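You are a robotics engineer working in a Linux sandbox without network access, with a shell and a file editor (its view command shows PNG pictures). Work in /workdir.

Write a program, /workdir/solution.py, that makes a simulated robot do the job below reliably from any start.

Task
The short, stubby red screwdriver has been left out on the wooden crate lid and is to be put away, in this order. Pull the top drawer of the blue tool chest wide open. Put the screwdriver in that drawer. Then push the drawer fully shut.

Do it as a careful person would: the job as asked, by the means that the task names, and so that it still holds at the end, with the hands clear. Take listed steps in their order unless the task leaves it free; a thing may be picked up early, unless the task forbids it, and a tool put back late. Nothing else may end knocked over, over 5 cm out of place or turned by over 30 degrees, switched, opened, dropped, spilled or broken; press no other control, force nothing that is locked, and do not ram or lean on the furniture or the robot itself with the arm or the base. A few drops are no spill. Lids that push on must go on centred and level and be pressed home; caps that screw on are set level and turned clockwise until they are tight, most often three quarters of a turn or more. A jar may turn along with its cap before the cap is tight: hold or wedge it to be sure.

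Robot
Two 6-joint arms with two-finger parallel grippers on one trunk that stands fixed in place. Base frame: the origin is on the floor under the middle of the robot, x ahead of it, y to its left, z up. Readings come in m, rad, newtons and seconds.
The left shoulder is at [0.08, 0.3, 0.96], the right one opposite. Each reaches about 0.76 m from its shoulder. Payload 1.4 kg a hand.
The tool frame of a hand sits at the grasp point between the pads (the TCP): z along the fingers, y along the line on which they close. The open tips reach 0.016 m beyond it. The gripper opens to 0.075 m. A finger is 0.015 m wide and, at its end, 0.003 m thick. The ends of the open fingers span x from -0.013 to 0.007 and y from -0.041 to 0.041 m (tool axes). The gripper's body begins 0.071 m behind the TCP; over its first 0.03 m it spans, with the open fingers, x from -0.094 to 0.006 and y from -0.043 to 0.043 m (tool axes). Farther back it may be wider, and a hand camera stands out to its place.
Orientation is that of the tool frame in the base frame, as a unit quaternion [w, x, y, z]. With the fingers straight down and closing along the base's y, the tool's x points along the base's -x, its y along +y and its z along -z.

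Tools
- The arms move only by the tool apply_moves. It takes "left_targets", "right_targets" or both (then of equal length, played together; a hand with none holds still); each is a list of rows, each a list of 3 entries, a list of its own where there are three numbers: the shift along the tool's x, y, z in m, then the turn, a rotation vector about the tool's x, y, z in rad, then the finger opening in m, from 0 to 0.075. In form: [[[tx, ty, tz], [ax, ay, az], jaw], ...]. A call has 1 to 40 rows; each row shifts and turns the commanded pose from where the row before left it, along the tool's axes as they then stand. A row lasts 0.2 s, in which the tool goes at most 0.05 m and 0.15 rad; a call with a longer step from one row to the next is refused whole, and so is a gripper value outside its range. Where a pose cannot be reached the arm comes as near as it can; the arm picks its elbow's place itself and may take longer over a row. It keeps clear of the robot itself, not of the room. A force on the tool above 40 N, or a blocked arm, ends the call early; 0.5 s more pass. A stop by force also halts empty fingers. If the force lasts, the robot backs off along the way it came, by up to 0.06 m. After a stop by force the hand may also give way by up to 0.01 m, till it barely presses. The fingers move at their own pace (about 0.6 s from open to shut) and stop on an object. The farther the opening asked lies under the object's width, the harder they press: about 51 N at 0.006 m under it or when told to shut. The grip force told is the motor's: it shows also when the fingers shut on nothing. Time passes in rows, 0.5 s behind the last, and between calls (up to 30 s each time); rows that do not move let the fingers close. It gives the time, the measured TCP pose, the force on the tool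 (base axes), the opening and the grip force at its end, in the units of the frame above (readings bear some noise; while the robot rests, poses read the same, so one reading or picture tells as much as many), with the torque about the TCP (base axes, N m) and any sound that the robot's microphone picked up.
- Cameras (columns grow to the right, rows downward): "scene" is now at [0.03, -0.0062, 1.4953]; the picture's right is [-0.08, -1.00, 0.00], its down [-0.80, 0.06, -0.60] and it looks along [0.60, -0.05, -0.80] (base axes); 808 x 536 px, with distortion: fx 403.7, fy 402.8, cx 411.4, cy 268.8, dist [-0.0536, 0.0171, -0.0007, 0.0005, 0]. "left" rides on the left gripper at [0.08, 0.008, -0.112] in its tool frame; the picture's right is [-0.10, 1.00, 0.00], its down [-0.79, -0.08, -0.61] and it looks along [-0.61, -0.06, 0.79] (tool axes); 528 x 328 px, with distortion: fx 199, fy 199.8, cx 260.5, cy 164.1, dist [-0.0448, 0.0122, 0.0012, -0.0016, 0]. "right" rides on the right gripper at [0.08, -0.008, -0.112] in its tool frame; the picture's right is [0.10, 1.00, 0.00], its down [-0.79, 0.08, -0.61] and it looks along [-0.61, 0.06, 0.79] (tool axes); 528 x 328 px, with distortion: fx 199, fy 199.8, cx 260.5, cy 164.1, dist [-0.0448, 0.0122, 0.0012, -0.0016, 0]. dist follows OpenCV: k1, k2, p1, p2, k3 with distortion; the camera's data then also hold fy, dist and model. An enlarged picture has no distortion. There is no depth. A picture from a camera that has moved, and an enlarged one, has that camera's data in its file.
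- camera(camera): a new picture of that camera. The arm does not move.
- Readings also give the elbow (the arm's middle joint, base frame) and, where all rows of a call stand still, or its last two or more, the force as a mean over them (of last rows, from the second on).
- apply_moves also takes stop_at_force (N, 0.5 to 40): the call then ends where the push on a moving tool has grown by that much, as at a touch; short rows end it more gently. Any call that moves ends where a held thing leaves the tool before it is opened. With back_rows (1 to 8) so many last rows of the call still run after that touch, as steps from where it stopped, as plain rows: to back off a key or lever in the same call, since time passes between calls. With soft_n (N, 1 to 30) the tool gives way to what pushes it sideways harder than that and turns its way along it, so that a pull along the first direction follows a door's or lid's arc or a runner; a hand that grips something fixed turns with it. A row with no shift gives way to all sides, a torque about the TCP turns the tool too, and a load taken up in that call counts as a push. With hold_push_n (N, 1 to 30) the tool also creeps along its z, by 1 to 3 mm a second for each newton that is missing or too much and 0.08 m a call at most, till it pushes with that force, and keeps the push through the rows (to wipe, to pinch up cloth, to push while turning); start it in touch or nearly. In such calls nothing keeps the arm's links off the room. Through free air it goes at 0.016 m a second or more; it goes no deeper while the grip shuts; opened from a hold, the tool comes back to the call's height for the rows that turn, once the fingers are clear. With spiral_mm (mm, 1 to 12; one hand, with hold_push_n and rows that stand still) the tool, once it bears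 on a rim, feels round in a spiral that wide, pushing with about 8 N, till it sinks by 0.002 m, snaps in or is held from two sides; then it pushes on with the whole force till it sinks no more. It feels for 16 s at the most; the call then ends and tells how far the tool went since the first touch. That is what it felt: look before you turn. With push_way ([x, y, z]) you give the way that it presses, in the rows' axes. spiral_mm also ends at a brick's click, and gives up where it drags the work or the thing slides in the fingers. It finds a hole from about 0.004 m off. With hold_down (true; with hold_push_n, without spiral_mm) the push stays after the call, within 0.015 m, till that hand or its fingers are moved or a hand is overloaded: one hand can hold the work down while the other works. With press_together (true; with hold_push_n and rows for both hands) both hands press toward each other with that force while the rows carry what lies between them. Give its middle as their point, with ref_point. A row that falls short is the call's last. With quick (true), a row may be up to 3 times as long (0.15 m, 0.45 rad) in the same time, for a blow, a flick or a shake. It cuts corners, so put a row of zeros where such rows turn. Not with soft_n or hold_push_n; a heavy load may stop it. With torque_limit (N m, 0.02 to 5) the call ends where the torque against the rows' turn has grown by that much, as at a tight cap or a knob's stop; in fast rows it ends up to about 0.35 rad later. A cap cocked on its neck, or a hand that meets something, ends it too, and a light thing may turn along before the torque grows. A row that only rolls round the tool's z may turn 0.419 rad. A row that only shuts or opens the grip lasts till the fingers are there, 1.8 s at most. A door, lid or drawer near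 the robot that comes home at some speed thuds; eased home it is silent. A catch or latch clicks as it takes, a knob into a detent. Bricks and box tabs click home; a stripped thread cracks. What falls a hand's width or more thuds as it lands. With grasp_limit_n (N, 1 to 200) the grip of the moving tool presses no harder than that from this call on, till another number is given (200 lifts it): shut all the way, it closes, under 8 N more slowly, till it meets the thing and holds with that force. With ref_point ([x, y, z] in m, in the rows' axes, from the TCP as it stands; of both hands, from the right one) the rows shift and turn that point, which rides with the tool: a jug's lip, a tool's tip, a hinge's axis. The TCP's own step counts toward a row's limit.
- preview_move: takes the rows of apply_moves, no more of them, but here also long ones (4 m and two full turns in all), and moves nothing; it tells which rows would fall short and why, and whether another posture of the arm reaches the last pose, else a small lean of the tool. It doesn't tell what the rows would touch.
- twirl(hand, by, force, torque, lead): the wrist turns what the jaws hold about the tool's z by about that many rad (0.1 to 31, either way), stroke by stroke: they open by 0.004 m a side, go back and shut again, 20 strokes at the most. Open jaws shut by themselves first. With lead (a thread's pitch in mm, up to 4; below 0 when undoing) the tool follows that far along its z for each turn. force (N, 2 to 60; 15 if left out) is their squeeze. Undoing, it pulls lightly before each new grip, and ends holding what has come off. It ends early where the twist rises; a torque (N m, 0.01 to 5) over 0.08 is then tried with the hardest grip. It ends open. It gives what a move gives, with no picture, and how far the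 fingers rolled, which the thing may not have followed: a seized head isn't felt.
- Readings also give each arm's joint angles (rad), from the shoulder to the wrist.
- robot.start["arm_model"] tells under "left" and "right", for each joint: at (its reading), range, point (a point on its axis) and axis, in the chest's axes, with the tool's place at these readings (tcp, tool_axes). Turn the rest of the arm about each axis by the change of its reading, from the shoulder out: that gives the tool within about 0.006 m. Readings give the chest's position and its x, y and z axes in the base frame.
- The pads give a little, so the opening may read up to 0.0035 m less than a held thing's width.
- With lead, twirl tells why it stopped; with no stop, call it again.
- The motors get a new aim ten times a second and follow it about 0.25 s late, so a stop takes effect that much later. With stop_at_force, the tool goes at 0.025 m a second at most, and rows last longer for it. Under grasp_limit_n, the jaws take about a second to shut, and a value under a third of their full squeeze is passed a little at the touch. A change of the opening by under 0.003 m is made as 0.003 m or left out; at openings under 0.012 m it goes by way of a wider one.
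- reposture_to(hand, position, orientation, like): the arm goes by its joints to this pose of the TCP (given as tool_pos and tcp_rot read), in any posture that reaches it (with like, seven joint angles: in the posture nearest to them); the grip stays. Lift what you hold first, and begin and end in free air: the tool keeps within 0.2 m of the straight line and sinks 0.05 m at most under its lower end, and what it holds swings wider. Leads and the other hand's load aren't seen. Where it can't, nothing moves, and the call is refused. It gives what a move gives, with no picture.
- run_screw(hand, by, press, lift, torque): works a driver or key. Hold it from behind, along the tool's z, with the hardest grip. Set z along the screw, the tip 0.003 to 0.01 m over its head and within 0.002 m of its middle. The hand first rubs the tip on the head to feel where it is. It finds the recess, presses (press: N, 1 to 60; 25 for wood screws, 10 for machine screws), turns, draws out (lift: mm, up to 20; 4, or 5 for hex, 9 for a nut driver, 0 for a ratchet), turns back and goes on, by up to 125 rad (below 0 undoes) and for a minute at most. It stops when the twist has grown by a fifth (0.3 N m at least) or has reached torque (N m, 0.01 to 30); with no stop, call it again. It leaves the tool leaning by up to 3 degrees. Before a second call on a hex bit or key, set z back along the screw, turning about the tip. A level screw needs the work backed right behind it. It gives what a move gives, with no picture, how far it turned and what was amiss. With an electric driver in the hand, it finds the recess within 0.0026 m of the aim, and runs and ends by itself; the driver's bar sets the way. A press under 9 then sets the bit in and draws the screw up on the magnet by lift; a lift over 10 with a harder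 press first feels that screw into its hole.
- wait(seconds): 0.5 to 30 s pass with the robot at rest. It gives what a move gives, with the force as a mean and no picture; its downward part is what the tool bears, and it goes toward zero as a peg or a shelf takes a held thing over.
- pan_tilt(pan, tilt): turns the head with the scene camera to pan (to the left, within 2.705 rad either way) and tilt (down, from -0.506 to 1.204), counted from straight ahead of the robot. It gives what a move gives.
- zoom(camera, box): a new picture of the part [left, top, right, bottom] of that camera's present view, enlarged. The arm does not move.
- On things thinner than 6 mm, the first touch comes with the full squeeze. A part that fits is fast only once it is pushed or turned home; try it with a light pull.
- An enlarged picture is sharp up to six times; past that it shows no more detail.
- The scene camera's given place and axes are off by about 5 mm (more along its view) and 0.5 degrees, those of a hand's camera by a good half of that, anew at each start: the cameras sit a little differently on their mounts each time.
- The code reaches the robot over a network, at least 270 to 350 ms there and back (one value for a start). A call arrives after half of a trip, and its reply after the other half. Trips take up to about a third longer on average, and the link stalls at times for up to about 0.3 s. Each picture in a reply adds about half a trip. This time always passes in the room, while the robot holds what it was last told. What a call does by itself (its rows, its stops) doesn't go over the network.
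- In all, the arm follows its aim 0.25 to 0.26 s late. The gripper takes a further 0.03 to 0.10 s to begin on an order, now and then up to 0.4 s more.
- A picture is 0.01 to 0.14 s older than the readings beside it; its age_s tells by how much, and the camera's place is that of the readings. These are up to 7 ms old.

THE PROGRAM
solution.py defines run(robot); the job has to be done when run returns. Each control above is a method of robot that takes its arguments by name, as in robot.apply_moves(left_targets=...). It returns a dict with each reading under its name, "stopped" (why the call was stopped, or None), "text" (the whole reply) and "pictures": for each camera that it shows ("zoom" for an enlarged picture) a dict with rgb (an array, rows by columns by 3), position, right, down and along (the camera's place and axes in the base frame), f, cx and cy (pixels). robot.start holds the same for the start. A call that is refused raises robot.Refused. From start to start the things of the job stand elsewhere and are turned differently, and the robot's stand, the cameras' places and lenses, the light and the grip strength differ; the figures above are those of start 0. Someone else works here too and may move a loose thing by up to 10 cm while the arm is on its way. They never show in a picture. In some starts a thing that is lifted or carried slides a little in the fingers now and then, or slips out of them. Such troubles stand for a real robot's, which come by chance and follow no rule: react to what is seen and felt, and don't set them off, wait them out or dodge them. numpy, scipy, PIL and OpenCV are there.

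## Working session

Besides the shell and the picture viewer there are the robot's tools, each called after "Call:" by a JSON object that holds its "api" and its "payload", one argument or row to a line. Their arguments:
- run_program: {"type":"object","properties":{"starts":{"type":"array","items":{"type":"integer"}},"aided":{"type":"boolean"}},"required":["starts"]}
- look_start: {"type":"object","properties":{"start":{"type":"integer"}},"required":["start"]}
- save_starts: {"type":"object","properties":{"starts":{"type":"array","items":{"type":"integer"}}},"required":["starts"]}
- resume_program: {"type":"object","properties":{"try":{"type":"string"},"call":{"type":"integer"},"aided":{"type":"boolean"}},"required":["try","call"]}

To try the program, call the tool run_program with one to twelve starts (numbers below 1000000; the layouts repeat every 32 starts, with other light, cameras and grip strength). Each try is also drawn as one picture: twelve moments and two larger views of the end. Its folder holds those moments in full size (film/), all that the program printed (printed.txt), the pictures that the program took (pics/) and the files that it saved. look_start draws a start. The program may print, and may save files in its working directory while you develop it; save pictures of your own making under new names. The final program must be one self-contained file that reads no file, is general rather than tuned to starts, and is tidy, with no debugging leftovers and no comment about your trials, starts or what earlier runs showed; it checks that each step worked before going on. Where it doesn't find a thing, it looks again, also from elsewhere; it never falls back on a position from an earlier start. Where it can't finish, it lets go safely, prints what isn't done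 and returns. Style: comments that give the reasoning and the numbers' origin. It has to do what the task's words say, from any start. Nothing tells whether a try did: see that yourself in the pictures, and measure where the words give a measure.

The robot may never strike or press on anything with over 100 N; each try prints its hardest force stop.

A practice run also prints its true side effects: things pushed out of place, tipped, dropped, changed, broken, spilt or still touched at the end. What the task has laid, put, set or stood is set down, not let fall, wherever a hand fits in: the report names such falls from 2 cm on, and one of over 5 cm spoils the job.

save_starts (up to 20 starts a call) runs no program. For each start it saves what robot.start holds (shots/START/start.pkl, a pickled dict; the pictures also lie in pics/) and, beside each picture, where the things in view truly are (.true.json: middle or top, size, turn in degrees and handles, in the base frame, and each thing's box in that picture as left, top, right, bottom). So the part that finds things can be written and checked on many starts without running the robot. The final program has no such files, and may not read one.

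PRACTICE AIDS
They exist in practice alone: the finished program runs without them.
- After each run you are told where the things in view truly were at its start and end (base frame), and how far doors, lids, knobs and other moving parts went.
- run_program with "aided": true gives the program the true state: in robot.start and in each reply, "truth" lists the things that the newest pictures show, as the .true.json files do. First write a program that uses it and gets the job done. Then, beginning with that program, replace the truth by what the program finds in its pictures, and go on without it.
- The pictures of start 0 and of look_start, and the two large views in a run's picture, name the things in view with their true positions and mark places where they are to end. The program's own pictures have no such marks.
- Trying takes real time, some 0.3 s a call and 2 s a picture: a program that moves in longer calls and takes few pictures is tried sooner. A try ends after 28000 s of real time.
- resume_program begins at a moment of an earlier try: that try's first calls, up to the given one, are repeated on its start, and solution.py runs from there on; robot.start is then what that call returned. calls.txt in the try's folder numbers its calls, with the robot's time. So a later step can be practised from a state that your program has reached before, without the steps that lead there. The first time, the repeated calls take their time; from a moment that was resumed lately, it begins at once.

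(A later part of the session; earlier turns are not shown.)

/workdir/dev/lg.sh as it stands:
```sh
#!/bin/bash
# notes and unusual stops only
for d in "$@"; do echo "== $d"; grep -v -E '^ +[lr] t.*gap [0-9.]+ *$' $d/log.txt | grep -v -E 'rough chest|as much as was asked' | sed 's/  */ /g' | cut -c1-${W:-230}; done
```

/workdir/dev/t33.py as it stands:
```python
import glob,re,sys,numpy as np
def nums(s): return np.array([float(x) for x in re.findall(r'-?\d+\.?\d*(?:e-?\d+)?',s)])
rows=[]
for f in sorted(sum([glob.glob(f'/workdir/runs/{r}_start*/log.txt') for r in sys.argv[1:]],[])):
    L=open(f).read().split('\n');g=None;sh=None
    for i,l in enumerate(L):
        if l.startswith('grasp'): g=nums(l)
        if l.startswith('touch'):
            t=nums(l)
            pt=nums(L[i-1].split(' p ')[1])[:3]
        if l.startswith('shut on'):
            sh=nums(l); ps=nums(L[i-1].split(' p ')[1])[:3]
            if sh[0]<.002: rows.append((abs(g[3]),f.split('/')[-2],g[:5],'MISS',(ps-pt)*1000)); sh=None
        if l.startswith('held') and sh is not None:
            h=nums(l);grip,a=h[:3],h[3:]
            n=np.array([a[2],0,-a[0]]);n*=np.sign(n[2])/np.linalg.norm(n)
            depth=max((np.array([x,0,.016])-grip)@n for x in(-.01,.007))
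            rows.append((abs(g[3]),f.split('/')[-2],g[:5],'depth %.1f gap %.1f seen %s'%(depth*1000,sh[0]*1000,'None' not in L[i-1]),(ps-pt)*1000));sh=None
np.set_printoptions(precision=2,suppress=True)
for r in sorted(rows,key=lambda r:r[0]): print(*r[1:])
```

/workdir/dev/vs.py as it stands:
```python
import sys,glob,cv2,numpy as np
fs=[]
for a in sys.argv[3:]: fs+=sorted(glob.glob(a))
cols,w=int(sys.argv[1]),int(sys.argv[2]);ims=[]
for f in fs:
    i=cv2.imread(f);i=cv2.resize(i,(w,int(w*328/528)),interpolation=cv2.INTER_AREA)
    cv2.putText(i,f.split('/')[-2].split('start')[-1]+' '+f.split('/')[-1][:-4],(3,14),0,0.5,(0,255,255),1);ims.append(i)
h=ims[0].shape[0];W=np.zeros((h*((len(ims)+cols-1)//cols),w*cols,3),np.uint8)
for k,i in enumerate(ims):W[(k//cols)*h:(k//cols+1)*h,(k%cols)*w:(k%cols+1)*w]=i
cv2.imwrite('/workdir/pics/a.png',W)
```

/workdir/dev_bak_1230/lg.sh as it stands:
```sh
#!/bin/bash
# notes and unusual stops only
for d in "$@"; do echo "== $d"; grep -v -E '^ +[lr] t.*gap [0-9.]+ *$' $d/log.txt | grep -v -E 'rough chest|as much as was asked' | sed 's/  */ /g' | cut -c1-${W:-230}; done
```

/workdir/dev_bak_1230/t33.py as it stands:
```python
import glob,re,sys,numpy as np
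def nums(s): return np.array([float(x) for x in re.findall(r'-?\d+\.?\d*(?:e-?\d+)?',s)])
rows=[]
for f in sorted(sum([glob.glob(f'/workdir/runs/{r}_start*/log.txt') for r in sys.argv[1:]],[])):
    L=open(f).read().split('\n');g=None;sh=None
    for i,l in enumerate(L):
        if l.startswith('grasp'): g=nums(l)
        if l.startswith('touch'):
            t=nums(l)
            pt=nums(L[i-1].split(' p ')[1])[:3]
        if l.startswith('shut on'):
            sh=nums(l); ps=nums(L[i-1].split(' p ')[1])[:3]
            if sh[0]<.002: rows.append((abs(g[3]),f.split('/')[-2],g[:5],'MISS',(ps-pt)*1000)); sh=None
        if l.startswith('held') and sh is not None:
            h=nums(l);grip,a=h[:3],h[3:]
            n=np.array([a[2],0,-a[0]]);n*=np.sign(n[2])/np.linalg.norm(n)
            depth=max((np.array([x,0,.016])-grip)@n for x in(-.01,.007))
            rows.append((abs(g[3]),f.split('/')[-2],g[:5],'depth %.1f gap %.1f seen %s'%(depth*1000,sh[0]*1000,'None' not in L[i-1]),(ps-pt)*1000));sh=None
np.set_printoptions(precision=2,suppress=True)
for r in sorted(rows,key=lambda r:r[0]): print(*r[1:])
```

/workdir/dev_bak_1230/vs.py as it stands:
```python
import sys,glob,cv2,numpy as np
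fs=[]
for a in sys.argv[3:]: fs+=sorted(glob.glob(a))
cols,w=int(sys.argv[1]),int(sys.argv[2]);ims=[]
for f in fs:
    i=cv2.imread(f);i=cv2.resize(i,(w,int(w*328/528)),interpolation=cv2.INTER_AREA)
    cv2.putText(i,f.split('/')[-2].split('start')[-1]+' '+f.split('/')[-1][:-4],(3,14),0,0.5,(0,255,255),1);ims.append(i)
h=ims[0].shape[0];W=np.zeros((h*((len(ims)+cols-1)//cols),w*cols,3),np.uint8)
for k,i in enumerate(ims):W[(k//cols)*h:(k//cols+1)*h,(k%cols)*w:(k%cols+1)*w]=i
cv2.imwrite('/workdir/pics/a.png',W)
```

```bash
cd /workdir; W=140 dev/lg.sh runs/023_start{141,173,205,237} | grep -v "^chest\|^pinch\|^drawer\|^shut check"; python3 dev/t33.py 023;  python3 dev/vs.py 6 213 'runs/023_start141/v*.png' 'runs/023_start205/v*.png' 'runs/023_start173/v*.png'
```

```text
== runs/023_start141
 r t47 p [ 0.4202 -0.2662 0.9299] lag [-11.7 -2.9 -10.9] F [ 5.6 -4.8 -2.4] gap 0.0275 REACH out of reach, approached as far as the arm can:
right joints allow a turn about the tool's z of: [3.316, 0.0]
c 
found scene [0.6688 0.3115 0.8165] 8.7103 r 0.6087
grasp [ 0. 0. 35. 0.] 0 [0.6632 0.3107 0.8171]
hand sees [0.6787 0.3151 0.8213] [9.9 3.6 4.8] [ 7. -9.] 0.8445
grasp [ 0. 0. 35. 0.] 0 [0.6731 0.3144 0.8219]
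touch True [-2. -0.1 14.3]
hand sees [0.6787 0.3191 0.8196] [-0.1 4. -1.6] [ 7. -11.] 0.8908
missing [ 2. 4.1 -15.9]
touch True [-2.7 11.9 14.2]
hand sees [0.6761 0.3197 0.8206] [-2.6 0.6 1. ] [ 4. -12.] 0.9052
missing [ 0.1 -7. -14.9]
touch True [ 5.6 -16.5 16.3]
hand sees [0.6834 0.3099 0.8194] [ 7.2 -9.8 -1.2] [ 5. -12.] 0.8924
missing [ -1. 11.5 -18.2]
slid [ -1.1 10.2 -18.1]
shut on 0.0342 0.0330
hand sees [0.6498 0.308 0.8447] [-0.1 -1.4 -0.6] [ -5. -14.] 0.8763
held [0.0092 0.0002 0.0157] [-0.6744 -0.2025 0.71 ]
stow 0.0198 [ 0.5311 -0.0876 0.8902] [ 0.2907 -0.5818 -0.7596] fall 0.0084 room 0.2307 0.1800
hand sees [ 0.496 -0.0418 1.0089] [-0.9 -1.5 -0.5] [-18. -29.] 0.8549
held [0.0106 0. 0.0167] [-0.6553 -0.0377 0.7544]
stow 0.0199 [ 0.5705 -0.0254 0.8968] [ 0.3854 -0.4529 -0.804 ] fall 0.0105 room 0.3024 0.1800
hand sees [0.5371 0.0191 1.0059] [-0.2 -0.1 0.2] [-82. -20.] 0.8784
held [0.0104 0. 0.0165] [-0.6692 -0.03 0.7425]
 l t131 p [ 0.5726 -0.0266 0.9197] lag [ 6. 2.9 -7.9] F [-10.2 5.4 -2.7] gap 0.0000 stopped in row 2 (left hand): the held thing left the to
floor True [ 5.6 -3.1 -26.2]
red near drawer [ 0.6053 -0.0124 0.8685]
== runs/023_start173
found scene [0.6729 0.3102 0.8165] 8.7925 r 0.6131
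grasp [ 0. 0. 35. 0.] 0 [0.6673 0.3093 0.8171]
hand sees [0.6792 0.3166 0.8169] [6.3 6.4 0.4] [ 6. -9.] 0.8308
grasp [ 0. 0. 35. 0.] 0 [0.6736 0.316 0.8176]
touch True [-0.4 -0.8 18.7]
hand sees [0.6793 0.3206 0.8153] [ 0.1 4. -1.6] [ 8. -12.] 0.8920
missing [ 0.5 4.6 -20.4]
touch True [-2.1 19.7 4.5]
hand sees [0.6775 0.3264 0.8158] [-1.8 5.8 0.5] [ 3. -13.] 0.8982
missing [ 0.4 -9.5 -5.6]
slid [ 0.1 -6.4 -5.3]
shut on 0.0385 0.0330
hand sees [0.6602 0.3147 0.8541] [0.6 1.5 1.8] [ 3. -10.] 0.8544
held [-0.0019 -0.0001 0.0099] [-0.7268 -0.0428 0.6855]
stow 0.0197 [ 0.562 -0.0167 0.886 ] [ 0.4039 -0.3655 -0.8386] fall 0.0098 room 0.3223 0.1800
hand sees [0.5267 0.0145 1.0087] [0.6 0. 0.1] [-80. -22.] 0.8955
held [-0.0019 -0.0001 0.01 ] [-0.7094 -0.0462 0.7033]
floor True [10.1 -6.9 4.6]
red near drawer [ 0.5847 -0.0158 0.8685]
== runs/023_start205
found scene [0.6606 0.321 0.8165] 8.6223 r 0.6008
grasp [ 0. 0. 30. 0.] 0 [0.6554 0.3202 0.8174]
hand sees None None None None
found scene [0.6356 0.409 0.8165] -24.2759 r 0.5857
grasp [ 0. 0. 30. 0.] 0 [0.6308 0.4111 0.8174]
hand sees [0.6465 0.4073 0.824 ] [10.8 -1.7 7.5] [-29. -9.] 0.7634
grasp [ 0. 0. 35. 0.] 0 [0.6415 0.41 0.8246]
touch True [ 0.1 2.2 -2.7]
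hand sees [0.6472 0.409 0.8199] [ 0.7 1.7 -4.1] [-24. -12.] 0.8986
missing [ 0.4 -0.9 -1.4]
shut on 0.0311 0.0330
hand sees [0.6389 0.4422 0.8248] [ 8.8 32.1 -29.7] [-42. -8.] 0.7948
held [-0.0004 0.0003 0.0131] [-0.6701 0.09 0.7368]
stow 0.0233 [0.5732 0.0036 0.8903] [ 0.4356 -0.329 -0.8379] fall 0.0111 room 0.3293 0.1800
 l t118 p [0.6235 0.414 0.867 ] lag [ -92.8 -378.3 166.9] F [1.7 0.1 1.2] gap 0.0000 stopped in row 1 (left hand): the held thing left the t
found scene [0.627 0.4375 0.8165] -39.1111 r 0.5833
grasp [ 0. 0. 40. 0.] 0 [0.6223 0.4413 0.8168]
hand sees [0.6416 0.4382 0.8215] [14.6 0.7 5. ] [-42. -9.] 0.8422
grasp [ 0. 0. 45. 0.] 0 [0.6369 0.4424 0.8212]
touch True [-2.4 2. 1.3]
hand sees [0.6426 0.4375 0.8188] [ 1. -0.7 -2.6] [-39. -7.] 0.9233
missing [ 3.1 -2.9 -3.9]
shut on 0.0347 0.0330
hand sees [0.6268 0.4514 0.8599] [2.4 1.7 3.2] [-39. -9.] 0.8963
held [-0.0037 0.0002 0.0123] [-0.6052 0.0429 0.7949]
stow 0.0211 [ 0.5722 -0.1653 0.8736] [ 0.3682 -0.7799 -0.5062] fall 0.0020 room 0.1804 0.6079
hand sees [ 0.5375 -0.0913 0.9781] [ 1.4 0.1 -2.4] [-75. 1.] 0.8972
held [-0.0016 -0.0001 0.0141] [-0.5634 -0.01 0.8262]
floor True [ 5.8 -4.6 3.4]
red near drawer [ 0.589 -0.1885 0.8685]
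== runs/023_start237
found scene [0.6842 0.3229 0.8165] 8.8839 r 0.6246
grasp [ 0. 0. 35. 0.] 0 [0.6786 0.322 0.8171]
hand sees [0.6827 0.3176 0.8169] [-1.5 -5.3 0.4] [ 6. -9.] 0.8304
grasp [ 0. 0. 35. 0.] 0 [0.677 0.3171 0.8175]
touch True [ 3.1 -2.4 18.9]
hand sees [0.6833 0.3207 0.8153] [ 0.6 3. -1.6] [ 6. -10.] 0.8882
missing [ -2.4 5.4 -20.5]
touch True [ 0.8 14.1 18.8]
hand sees [0.682 0.3213 0.8162] [-1.3 0.6 0.9] [ 3. -10.] 0.8658
missing [ -1.5 -10.3 -19.4]
touch True [ 12.2 -18.7 20.6]
hand sees [0.6913 0.3143 0.8136] [ 9.3 -7. -2.6] [ 3. -12.] 0.8590
missing [ -3.5 15.5 -23.8]
slid [ -3.4 13.4 -23.2]
shut on 0.0290 0.0330
 l t102 p [0.6922 0.3128 0.8417] lag [-33.1 2.5 33.1] F [1.2 1.5 0. ] gap 0.0290 REACH out of reach, approached as far as the arm can: row 7
right_tool_pos: [0.4198, -0.3622, 0.9291]
right_tcp_rot: [-0.507, 0.573, -0.484, 0.424] 
hand sees [0.6909 0.3153 0.8185] [-0.1 2. -0. ] [ 1. -16.] 0.9042
held [0.0146 0.0001 0.0181] [-0.6098 -0.0918 0.7873]
stow 0.0182 [ 0.5684 -0.0235 0.9027] [ 0.4163 -0.4363 -0.7977] fall 0.0131 room 0.3025 0.1800
hand sees [0.5304 0.0218 1.0053] [ 1.8 0.6 -0.3] [-75. -25.] 0.8896
held [0.0154 0. 0.0188] [-0.5694 -0.083 0.8179]
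floor True [ 7.2 -4. -5.4]
red near drawer [ 0.5846 -0.012 0.8685]
023_start141 [ 0.  0. 35.  0.  0.] depth -1.4 gap 34.2 seen True [ 2.3 10.4 -1.4]
023_start151 [180.   0.  40.   0.   0.] depth 17.1 gap 34.9 seen True [-12.9  -2.5   2.4]
023_start173 [ 0.  0. 35.  0.  0.] depth 10.5 gap 38.5 seen True [-1.  -4.8  2.5]
023_start205 [ 0.  0. 35.  0.  0.] depth 7.4 gap 31.1 seen True [-1.6  0.2  8.4]
023_start205 [ 0.  0. 45.  0.  0.] depth 10.8 gap 34.7 seen True [-1.  -0.8  5.6]
023_start237 [ 0.  0. 35.  0.  0.] depth -7.3 gap 29.0 seen True [ 2.2 12.7 -1.4]
023_start137 [  0.   0.   0. -30.   0.] depth -1.1 gap 35.8 seen True [ 4.   1.3 -6.7]
```

View /workdir/pics/a.png

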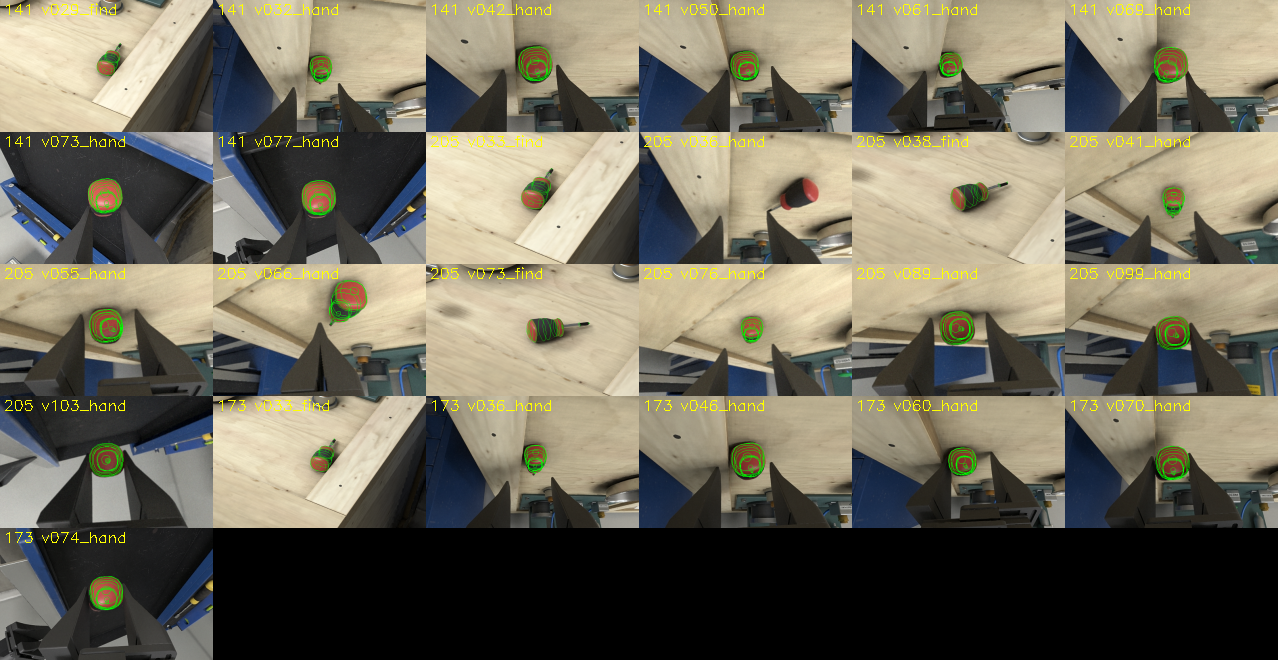

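```bash
cd /workdir; ls dev runs | head -100; cat dev/p70_job.py
```

```text
dev:
build.sh
cam.py
env.py
kin.py
lg.sh
mont.py
p00_head.py
p05_const.py
p10_geom.py
p20_shape.py
p30_cam.py
p40_see.py
p50_arm.py
p60_plan.py
p65_dbg.py
p70_job.py
t1.py
t10.py
t11.py
t12.py
t13.py
t14.py
t15.py
t16.py
t17.py
t18.py
t19.py
t2.py
t20.py
t21.py
t22.py
t23.py
t24.py
t25.py
t26.py
t27.py
t28.py
t29.py
t3.py
t30.py
t31.py
t32.py
t33.py
t34.py
t35.py
t36.py
t37.py
t38.py
t39.py
t4.py
t40.py
t41.py
t42.py
t5.py
t6.py
t7.py
t8.py
t9.py
u.py
vs.py
x_batten.py
x_drag.py
x_far.py
x_regrasp.py

runs:
003_start0
004_start0
005_start0
006_start0
007_start0
008_start0
008_start1
008_start2
009_start1
009_start16
009_start18
009_start2
009_start23
009_start24
009_start3
009_start4
009_start5
009_start9
010_start1
011_start0
011_start16
011_start23
011_start4
012_start10
012_start11
012_start12
012_start2
012_start3
012_start5
012_start6
012_start7
012_start8
012_start9


# ---------------------------------------------------------------- the job

class Unfinished(Exception):
    """A step can't be done; the message says why."""


class Job:
    """The right hand works the drawer and holds it while the left one fetches."""

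    def __init__(self, robot):
        self.robot = robot
        self.left, self.right = Arm(robot, "left"), Arm(robot, "right")
        # The room is mostly grey, and the gripper's body fills the bottom of its camera's view.
        first = robot.start["pictures"]
        self.cast = {"scene": colour_cast(first["scene"]["rgb"]),
                     "left": colour_cast(first["left"]["rgb"][-60:])}
        self.chest = None
        self.chest_view = None  # how the head saw the chest, and where its shut pull showed
        self.shut_at = None     # the right TCP on the pull of the shut drawer
        self.grasp = None       # by which the screwdriver was last taken
        self.missed = []        # the tool axes of grasps that failed where it lies now
        self.sag = 0.0          # how far the outstretched left hand hangs below its readings
        self.to_do = ["open the drawer", "put the screwdriver in", "shut the drawer"]

    # ---- looking

    def picture(self, camera, pan=None, tilt=None):
        if pan is not None:
            self.robot.pan_tilt(pan=pan, tilt=tilt)
        return balanced(self.robot.camera(camera=camera)["pictures"][camera], self.cast[camera])

    def enlarged(self, camera, pic, place, radius):
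        """A new picture of what lies within a radius of a place that `pic` shows."""
        size = np.array(pic["rgb"].shape[1::-1])
        across_view = 2 * radius * pic["f"] / max((place - pic["position"]) @ pic["along"], 0.05)
        half = size / 2 * np.clip(across_view / size[1], 1 / 6, 1)  # sharp up to six times
        middle = np.clip(project(pic, place), half, size - half)
        box = np.r_[middle - half, middle + half].round().astype(int).tolist()
        reply = self.robot.zoom(camera=camera, box=box)
        return balanced(reply["pictures"]["zoom"], self.cast[camera])

    def park(self, arm, heading, floor=0.0):
        """Fold an arm in, toward a heading and low enough for the head to see past it."""
        shoulder = np.array([*arm.kinematics.base[:2], 0.95])
        arm.travel(shoulder + 0.34 * level(heading), aim(heading, np.radians(45)), floor)

    def see_chest(self, parked, pan, tilt):
        self.park(self.right, parked)
        pic = self.picture("scene", pan, tilt)
        rough = spot_chest(pic)
        return rough and measure_chest(self.enlarged("scene", pic, rough.pull, 0.27), rough)

    def find_chest(self):
        for view in ((0, -0.3, 0.7), (-0.3, -0.5, 0.6), (-0.3, 0.1, 0.6)):
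            chest = self.see_chest(*view)
            note("chest", chest and chest.pull, chest and chest.heading)  # DBG
            if chest and abs(chest.pull[2] - PULL_HEIGHT) < 0.035:
                self.chest_view = view, chest.pull
                self.chest = Chest(np.array([*chest.pull[:2], PULL_HEIGHT]), chest.heading)
                return
        raise Unfinished("the tool chest's top drawer was not found")

    def views_of_lid(self):
        """Pictures of the lid, one at a time: the head's, with the left arm out of its
        way on either side, and then the left hand's from above."""
        arm = self.left
        for parked, floor, pan in ((1.05, OVER_LID, 0.55), (-0.1, OVER_RIM, 0.8)):
            self.park(arm, parked, floor)
            yield "scene", self.picture("scene", pan, 0.85)
        for heading in (0.1, 0.6):
            over = np.array([*arm.kinematics.base[:2], 1.0]) + 0.5 * level(heading)
            arm.travel(over, aim(heading, np.radians(65)), OVER_RIM)
            yield "left", self.picture("left")

    def find_screwdriver(self):
        lid = np.array([*self.left.kinematics.base[:2], PANEL + AXIS_HEIGHT])
        for camera, pic in self.views_of_lid():
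            for spot in red_spots(pic, lid, 0.85)[:5]:  # a little more than the arm's reach
                close = self.enlarged(camera, pic, spot, 0.09)
                thing = fit_screwdriver(close, spot, [lying(a) for a in ALL_WAYS], LYING)
                keep("find", close, thing)  # DBG
                note("found", camera, thing and thing.grip, thing and np.degrees(thing.heading), "r", thing and np.linalg.norm(thing.grip - lid))  # DBG
                if thing:
                    return thing
        raise Unfinished("the screwdriver was not found on the lid")

    def see_close(self, expected, radius, freedom=FREE):
        """The screwdriver near its expected pose as the left hand's camera sees it, or None.

        Here its size in the picture gives the range, so this pose is relative to the hand
        and free of the errors in the arm's readings.
        """
        close = self.enlarged("left", self.picture("left"), expected.grip, 0.05 + radius)
        attitudes = [turn(UP, a) @ expected.axes for a in (0, -0.4, 0.4)]
        thing = fit_screwdriver(close, expected.grip, attitudes, freedom)
        keep("hand", close, thing)  # DBG
        note("hand sees", thing and thing.grip, thing and np.round((thing.grip - expected.grip) * 1000, 1), thing and np.round(np.degrees([thing.heading, np.arcsin(thing.axes[2, 0])])), thing and Match(close, thing.grip, 300).quality(thing))  # DBG
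        return thing if thing and np.linalg.norm(thing.grip - expected.grip) < radius else None

    # ---- the drawer

    def drawn_out(self):
        return (self.shut_at - self.right.p) @ self.chest.inward

    def has_pull(self):
        return self.right.jaw == 0 and 0.018 < self.right.gap < 0.036  # the strip is 26 mm high

    def pinch_pull(self, out):
        """Take the pull of the drawer that stands about this far out."""
        arm, inward = self.right, self.chest.inward
        p, R = plan_pinch(arm.kinematics, self.chest)
        note("pinch", p, R[:, 2])  # DBG
        face = p + (FACE_BEHIND - 0.02 - out) * inward  # the tips reach 2 cm past the TCP
        arm.set_jaws(0.06)
        arm.travel(face - min(0.08, TRAVEL + 0.04 - out) * inward, R)
        arm.play([(face - 0.04 * inward, R)], step=0.01)
        arm.step_to(face - 0.025 * inward)
        arm.feel_along(inward, face, 2)
        arm.shift(-0.004 * inward)  # so that the tips don't scrape the paint
        arm.set_jaws(0)
        note("pinched", arm.p, arm.gap)  # DBG
        return self.has_pull()

    def let_go_of_pull(self):
        """Open the right hand and back off, as far as the arm can fold."""
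        arm = self.right
        arm.set_jaws(0.06)
        room = TRAVEL + 0.04 - (self.chest.pull - arm.p) @ self.chest.inward
        arm.shift(-np.clip(room, 0.04, 0.07) * self.chest.inward, step=0.01)

    def slide_drawer(self, out):
        """Move the pinched drawer to its stop, which is about this far out."""
        arm = self.right
        way = self.chest.inward * (1 if out < TRAVEL / 2 else -1)
        stop = self.shut_at - out * self.chest.inward
        for short in (0.05, 0.015):  # the runners take 5 to 15 N
            if self.has_pull() and (stop - arm.p) @ way > short:
                arm.shift(((stop - arm.p) @ way - short) * way, step=0.015)
        if self.has_pull():
            arm.feel_along(way, stop, 3)  # the runners can stick for one step
        note("drawer", self.drawn_out(), arm.gap)  # DBG

    def open_drawer(self):
        out = 0
        for _ in range(4):
            if self.pinch_pull(out):
                if self.shut_at is None:
                    self.shut_at = self.right.p
                self.slide_drawer(TRAVEL)
                if self.has_pull() and self.drawn_out() > TRAVEL - 0.02:
                    self.right.shift(0.004 * self.chest.inward)  # ease off the stop
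                    return
                out = max(self.drawn_out(), 0)
            self.let_go_of_pull()
            if self.shut_at is None:
                self.find_chest()
        raise Unfinished("the drawer could not be pulled open")

    def shut_drawer(self):
        """Push the drawer home, let go, and see that it stays there. From the same view
        as at first, the shut pull shows within 2 mm of the same place."""
        view, shut_pull = self.chest_view
        out = self.drawn_out()
        for _ in range(3):
            if self.has_pull() or self.pinch_pull(out):
                self.slide_drawer(0)
            out = self.drawn_out()
            self.let_go_of_pull()
            seen = self.see_chest(*view)
            note("shut check", out, seen and (seen.pull - shut_pull) * 1000)  # DBG
            if seen:
                out = (shut_pull - seen.pull) @ self.chest.inward
            if out < 0.004:
                return
        raise Unfinished("the drawer could not be pushed fully shut")

    # ---- the screwdriver

    def hover_over(self, thing, plan):
        """Bring the hand to the start of a grasp or stroke. Gives the screwdriver as seen
        from there, or None if it isn't where it was expected."""
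        arm = self.left
        arm.jaw = plan.gap
        far = np.linalg.norm(plan.hover - arm.p) > 0.08
        arm.travel(plan.hover, plan.R, OVER_LID if far else PANEL + BATTEN + 0.01)
        return self.see_close(thing, 0.05)

    def draw_nearer(self, thing):
        """One stroke, which brings the screwdriver some 25 mm toward the shoulder."""
        arm = self.left
        # The head's view may be 2 cm off, so it is the hand's that tells what is in reach.
        inward = unit((arm.kinematics.base - thing.grip) * [1, 1, 0])
        nearer = Screwdriver(thing.grip + 0.025 * inward, thing.axes)
        stroke = plan_stroke(arm.kinematics, thing) or plan_stroke(arm.kinematics, nearer)
        if stroke:
            thing = self.hover_over(thing, stroke)
            if thing is None:
                return
            stroke = plan_stroke(arm.kinematics, thing)
        if stroke is None:
            raise Unfinished("the screwdriver lies out of reach")
        arm.play([(stroke.touch + 0.03 * UP + 0.015 * stroke.back, stroke.R)], step=0.01)
        arm.step_to(stroke.touch + 0.02 * UP + 0.005 * stroke.back)
        arm.step_to(stroke.touch + 0.01 * UP)
        touched = arm.feel_down(stroke.touch)
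        note("stroke touch", touched, np.round((arm.p - stroke.touch) * 1000, 1))  # DBG
        if touched:
            arm.shift(STROKE * stroke.way, step=0.004)
        arm.shift(0.07 * UP, step=0.01)

    def close_on(self, thing, grasp):
        """Lower the open fingers round the screwdriver till they touch the lid, and shut
        them. Gives its pose in the tool frame if they have it."""
        arm, self.grasp = self.left, grasp
        note("grasp", np.degrees(grasp.choice[:4]), grasp.choice[4], grasp.touch)  # DBG
        arm.jaw = grasp.gap
        above = grasp.touch + 0.010 * grasp.back
        arm.play([(grasp.hover, grasp.R), (above + 0.025 * grasp.back, grasp.R)], step=0.01)
        for back in (0.012, 0):
            arm.step_to(above + back * grasp.back)
        # A finger may land on a batten. Moved aside, it pushes the screwdriver off the batten
        # and finds room beside it. The way toward the lid's middle is tried first.
        side = unit(grasp.R[:, 1] * [1, 1, 0]) * np.copysign(1, grasp.R[:, 1] @ [1, 1, 0])
        for aside in (0, 0.03, -0.055):
            if aside:
                arm.play([(arm.p, grasp.R), (arm.p + aside * side, grasp.R)], step=0.004)
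            touched = arm.feel_down(grasp.touch)
            note("touch", touched, np.round((arm.p - grasp.touch) * 1000, 1))  # DBG
            thing = self.see_close(thing, 0.02 + abs(aside) / 2)
            if not (touched and thing):
                return None
            wanted = Grasp(thing, *grasp.choice)
            missing = wanted.touch - arm.p
            note("missing", np.round(missing * 1000, 1))  # DBG
            if missing[2] < -0.03:  # taller than a batten, and perhaps loose
                return None
            if missing[2] > -0.012:
                break
        self.sag = np.clip(wanted.surface - PANEL, 0, 0.02)
        if np.linalg.norm(missing[:2]) > 0.006:
            arm.shift(missing * [1, 1, 0], step=0.004)  # the tips slide the rest of the way
            note("slid", np.round((wanted.touch - arm.p) * 1000, 1))  # DBG
        # Upright fingers shut just clear of the lid. Tilted ones have to follow it down as
        # they shut, and so have any that still stand too high.
        rise = grasp.p[2] - grasp.touch[2] + missing[2] * (missing[2] < -0.008)
        if rise > 0.002:
            arm.rise(rise)
        elif rise < -0.002:
            arm.shift((rise - CREEP) * UP)
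        arm.set_jaws(0)
        note("shut on", arm.gap, grasp.width)  # DBG
        # Caught 30 degrees askew between the pads' edges, it is up to 14 mm wider.
        if arm.holding() and -0.008 < arm.gap - grasp.width < 0.016:
            return thing.relative_to(arm.p, arm.R).between_pads()
        return None

    def pick_up(self, thing, grasp):
        """Lift the screwdriver and give its pose in the hand, or None if it isn't there."""
        arm = self.left
        held = self.close_on(thing, grasp)
        if held is None:
            self.missed.append(grasp.R)
            arm.play([(arm.p, grasp.R)])  # takes off the push before the fingers open
            arm.set_jaws(grasp.gap)
        arm.play([(arm.p + 0.008 * UP, grasp.R), (grasp.hover, grasp.R)], step=0.01)
        return held and self.see_in_hand(held)

    def reach_for(self, thing):
        """One attempt at the screwdriver: gives its pose in the hand, or None. The grasp is
        planned anew from the hand's own view, till the hand already stands before it."""
        arm = self.left
        grasp = plan_grasp(arm.kinematics, thing, self.missed)
        for _ in range(3):
            if grasp is None or len(self.missed) > 1:  # too far, or something is in the way
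                self.missed = []
                self.draw_nearer(thing)
                return None
            note("grasp", np.degrees(grasp.choice[:4]), grasp.choice[4], grasp.touch)  # DBG
            thing = self.hover_over(thing, grasp)
            if thing is None:
                self.missed.append(grasp.R)
                return None
            grasp = plan_grasp(arm.kinematics, thing, self.missed, arm.R)
            if (grasp and np.linalg.norm(grasp.hover - arm.p) < 0.035
                    and angle_between(grasp.R, arm.R) < 0.3):
                return self.pick_up(thing, grasp)
        return None

    def see_in_hand(self, expected):
        """The screwdriver's pose in the tool frame, or None if the fingers are empty."""
        arm = self.left
        if not arm.holding():
            return None
        seen = self.see_close(expected.carried_to(arm.p, arm.R), 0.02, HELD)
        held = seen.relative_to(arm.p, arm.R).between_pads() if seen else expected
        note("held", held.grip, held.axes[:, 0])  # DBG
        arm.load = held.rings().reshape(-1, 3)
        return held

    def set_down(self, p, R, back):
        """From some way `back`, lower the screwdriver till it touches near this tool pose,
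        let go and return. It stays in the hand if nothing is felt, or if that comes so
        early that it can only be the rim."""
        arm = self.left
        start, above = arm.command, p + 0.010 * UP
        arm.play([(above + 0.05 * back, R)], step=0.01)
        for distance in (0.03, 0.015, 0):
            arm.step_to(above + distance * back)
        # Held by the shaft, it may swivel in the fingers till their tips land, 3 cm lower.
        touched = arm.feel_down(p - 0.03 * UP)
        note("floor", touched, np.round((arm.p - p) * 1000, 1))  # DBG
        if touched and arm.p[2] - p[2] < 0.025:
            arm.shift(3 * CREEP * UP)  # takes off the push, but doesn't lift
            arm.set_jaws(min(arm.gap + RELEASE - 0.033, WIDE))
        arm.play([(above, R), start], step=0.01)

    def stow(self, held):
        """Carry the screwdriver over and lay it in the drawer, unless it slips out before."""
        arm, margin = self.left, 0.0
        for _ in range(6):
            landing, merit = plan_stow(arm.kinematics, held, self.chest, self.drawn_out(), margin)
            note("stow", merit, landing.p, landing.R[:, 2], "fall", landing.fall, "room", arm.kinematics.inverse(landing.p, landing.R)[1], arm.kinematics.inverse(landing.p + ENTRY * landing.back, landing.R)[1])  # DBG
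            if merit < -0.02:
                raise Unfinished("the drawer's floor is out of reach")
            p = landing.p + self.sag * UP
            arrived = arm.travel(p + ENTRY * landing.back, landing.R, OVER_RIM)
            before, held = held, self.see_in_hand(held)
            # If it has slid in the fingers, it needs a new plan.
            if arrived and held and np.abs(held.rings() - before.rings()).max() < 0.012:
                self.set_down(p, landing.R, landing.back)
                margin += 0.01
            if not arm.holding():
                return
        raise Unfinished("the screwdriver could not be set down in the drawer")

    def shows_in_drawer(self, pic):
        middle = self.chest.pull + (0.2 - self.drawn_out()) * self.chest.inward
        middle[2] = DRAWER_FLOOR + AXIS_HEIGHT
        for spot in red_spots(pic, middle, 0.4):
            x, y, _ = (spot - middle) @ self.chest.axes
            note("red near drawer", spot)  # DBG
            if abs(x) < 0.18 and abs(y) < INSIDE_HALF_WIDTH + 0.01:
                return True
        return False

    def lies_in_drawer(self):
        """Whether the left hand, from where it is, or else the head sees the screwdriver
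        on the open drawer's floor. The left arm ends clear of the drawer."""
        if self.left.jaw == 0:
            self.left.set_jaws(WIDE)
        by_hand = self.picture("left")
        self.park(self.left, 0.5, OVER_RIM)
        return (self.shows_in_drawer(by_hand)
                or self.shows_in_drawer(self.picture("scene", -0.15, 0.9)))

    def put_in(self):
        thing = None
        for _ in range(16):
            before, thing = thing, self.find_screwdriver()
            if before and np.linalg.norm(thing.grip - before.grip) > 0.03:
                self.missed = []
            held = self.reach_for(thing)
            if held:
                self.stow(held)
                if self.lies_in_drawer():
                    return
        raise Unfinished("the screwdriver could not be picked up and carried over")

    def work(self):
        self.park(self.left, 1.05, OVER_LID)
        self.find_chest()
        for step in (self.open_drawer, self.put_in, self.shut_drawer):
            step()
            self.to_do.pop(0)

    def let_go(self):
        """Free both hands. A screwdriver still held goes back to where it was taken."""
        if self.right.jaw == 0:
            self.let_go_of_pull()
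        if self.left.holding():
            self.left.travel(self.grasp.hover, self.grasp.R, OVER_RIM)
            self.set_down(self.grasp.p, self.grasp.R, self.grasp.back)
        self.park(self.left, 0.5, OVER_RIM)


def run(robot):
    job = Job(robot)
    try:
        job.work()
        print("The screwdriver is in the top drawer, and the drawer is shut.")
    except (Unfinished, robot.Refused) as trouble:
        print(f"Not done: {', '.join(job.to_do)} ({trouble}).")
        with suppress(robot.Refused):
            job.let_go()
```

```bash
cd /workdir; cat dev/p00_head.py dev/p05_const.py dev/p50_arm.py
```

```text
"""Put the stubby screwdriver away in the top drawer of the tool chest.

The head camera finds the chest by its bright pulls. The right hand pinches the top pull,
draws the drawer to its stop and keeps hold of it. The left hand takes the screwdriver
from the crate lid, lays it in the drawer and withdraws; the right hand then pushes the
drawer home and lets go.

The arms are soft and their readings are some millimetres off. So every pose is first
found in a picture, and the last centimetre is felt for. Each step is checked by the
fingers' gap, by the way travelled or by a picture, and is repeated if it didn't work.
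Lengths are in m and angles in rad, in the base frame, unless a comment says otherwise.
"""

from contextlib import suppress
from itertools import product

import cv2
import numpy as np
from scipy.optimize import least_squares, minimize
from scipy.spatial.transform import Rotation

# ---------------------------------------------------------------- the things' sizes (m)

# Tool chest, measured on enlarged pictures and by touch. Each pull is an angle strip
# with a lip that hangs down; "the pull" below is the middle of the top lip's front.
PULL_HEIGHT = 0.912     # above the floor
PULL_LENGTH = 0.585
LIP_HEIGHT = 0.022
PULL_SPACING = 0.093    # from one drawer to the next
FACE_BEHIND = 0.028     # from the pull to the drawer's face
TRAVEL = 0.375          # from shut to the runners' stop
INSIDE_FRONT = 0.047    # from the pull to the drawer's inside
INSIDE_HALF_WIDTH = 0.304
DRAWER_FLOOR, SIDE_TOP, FRONT_TOP = 0.852, 0.916, 0.928

# Crate lid: the height of its panel, and of the battens that frame it over that.
PANEL, BATTEN = 0.800, 0.018

# Screwdriver: rings as (distance from the butt, half width, colour up to the next ring).
RED, BLACK, STEEL = 1, 2, 3
PROFILE = [(0.000, 0.0040, RED), (0.003, 0.0125, RED), (0.007, 0.0158, RED),
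           (0.0085, 0.0167, BLACK), (0.022, 0.0165, BLACK), (0.029, 0.0157, BLACK),
           (0.040, 0.0128, RED), (0.044, 0.0122, RED), (0.048, 0.0137, RED),
           (0.050, 0.0127, RED), (0.053, 0.0030, STEEL), (0.080, 0.0027, BLACK),
           (0.095, 0.0013, BLACK)]
GRIP_AT = 0.021         # the middle of the handle's thick part, from the butt
AXIS_HEIGHT = 0.0165    # of its axis over what it lies on
REST_DIP = np.radians(7)  # it lies on its taper, with the tip down
# What a fit to a picture keeps as it was guessed: height and slope, the range, or nothing.
LYING, HELD, FREE = "lying", "held", "free"

# The hand.
WIDE = 0.075            # the gripper's full opening
RELEASE = 0.044         # frees the 33 mm handle without spreading far
PAD = np.array([-0.002, 0.0, 0.007])  # on the handle's axis: the tips reach 9 mm past it
HOVER = 0.06            # from here the hand's camera sees the whole screwdriver
CREEP = 0.003           # one step when feeling; about 1 N downward on these soft joints
STROKE = 0.055          # of a finger on the handle, which rolls half as far
ENTRY = 0.15            # the straight way into the drawer
# Heights that a travelling hand keeps above. The clutter on the lid is up to 45 mm high,
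# and an outstretched hand can hang 40 mm below its command.
OVER_LID, OVER_RIM = PANEL + 0.085, FRONT_TOP + 0.045
ALL_WAYS = np.radians(np.arange(0, 360, 15))


# ---------------------------------------------------------------- moving

class Arm:
    """Moves one arm. Rows count from the commanded pose, so that is kept here beside
    the measured one (p, R), which trails it by up to a centimetre."""

    def __init__(self, robot, hand):
        self.robot, self.hand = robot, hand
        self.kinematics = Kinematics(robot.start, hand)
        self.read(robot.start)
        self.command, self.jaw = (self.p, self.R), WIDE
        self.load = np.zeros((0, 3))  # the outline of what it last held, in the tool frame

    def read(self, reply):
        self.p = np.array(reply[f"{self.hand}_tool_pos"])
        self.R = Rotation.from_quat(np.roll(reply[f"{self.hand}_tcp_rot"], -1)).as_matrix()
        self.force = np.array(reply[f"{self.hand}_force"])  # DBG
        self.gap = reply[f"{self.hand}_finger_gap"]

    def holding(self):
        return self.jaw == 0 and self.gap > 0.002

    def play(self, poses, step=0.03, **options):
        """Run straight from pose to pose, in rows of at most this step and 0.12 rad.
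        False if the robot cut the move short."""
        rows, (p, R) = [], self.command
        for goal, axes in poses:
            spin = Rotation.from_matrix(R.T @ axes).as_rotvec()
            count = int(max(np.linalg.norm(goal - p) / step, np.linalg.norm(spin) / 0.12)) + 1
            for _ in range(count):
                shift = R.T @ (goal - p) / count
                rows.append([shift.tolist(), (spin / count).tolist(), self.jaw])
                R = R @ Rotation.from_rotvec(spin / count).as_matrix()
            p, R = goal, axes
        for first in range(0, len(rows), 40):
            reply = self.robot.apply_moves(**{f"{self.hand}_targets": rows[first:first + 40]},
                                           **options)
            self.read(reply)
            trace(self, p, reply)  # DBG
            if reply["stopped"] or "out of reach" in reply["text"]:
                # The command is then set back to where the tool got.
                self.command = self.p, R if angle_between(R, self.R) < 0.04 else self.R
                return False
        self.command = p, R
        return True

    def shift(self, by, **options):
        return self.play([(self.command[0] + by, self.command[1])], **options)

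    def set_jaws(self, opening):
        self.jaw = float(opening)
        self.play([self.command] * 4)  # they take 0.6 s and may start 0.5 s late

    def travel(self, p, R, floor=0.0):
        """Go to a pose by turning the joints evenly, which can't leave their ranges. On
        the way the shoulder lifts the hand and its load till they clear the floor given.

        With the elbow almost straight, friction alone can read as a force that stops the
        move. So it is taken up once more, slowly, unless the load was lost.
        """
        outline = hand_outline(self.jaw)
        if self.holding():
            outline = np.vstack([outline, self.load])
        for step in (0.03, 0.01):
            first, last = (self.kinematics.inverse(*pose)[0] for pose in (self.command, (p, R)))
            poses = []
            for q in np.linspace(first, last, int(abs(last - first).max() / 0.06) + 2):
                pose = self.kinematics.forward(q)
                while lowest(outline, *pose) < floor and q[1] > first[1] - 1:
                    q[1] -= 0.01
                    pose = self.kinematics.forward(q)
                poses.append(pose)
            if self.play(poses + [(p, R)], step):
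                return True
            if self.jaw == 0 and not self.holding():
                break
        return False

    def step_to(self, p):
        """Add to the command what is missing to this place. While the hand keeps moving
        the same way its lag stays the same, and it arrives within a millimetre or two."""
        self.shift(p - self.p, step=0.01)

    def feel(self, way, limit, steps, **options):
        """Creep one way, at most to the level of a limit. True if something stopped the hand.

        Friction hides a light touch in the force readings, but the soft joints show it:
        so many steps then bring less than one.
        """
        left = [(limit - self.p) @ way]
        while left[-1] > 0:
            self.shift(CREEP * way, **options)
            left.append((limit - self.p) @ way)
            if len(left) > steps and left[-steps - 1] - left[-1] < CREEP:
                return True
        return False

    def feel_down(self, expected):
        """Downward a step adds only 1 N, and a joint that turns back can cost two."""
        return self.feel(-UP, expected - 0.035 * UP, 4)

    def feel_along(self, way, expected, steps):
        """Along the arm a step adds 4 N or more, so the touch has to end sooner."""
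        return self.feel(way, expected + 0.03 * way, steps, stop_at_force=14)

    def rise(self, height):
        """Lift a hand that presses lightly on something off it, by about this much."""
        target = self.p[2] + height - CREEP / 2
        self.shift(3 * CREEP * UP)
        for _ in range(8):
            if self.p[2] < target:
                self.shift(CREEP * UP)
```

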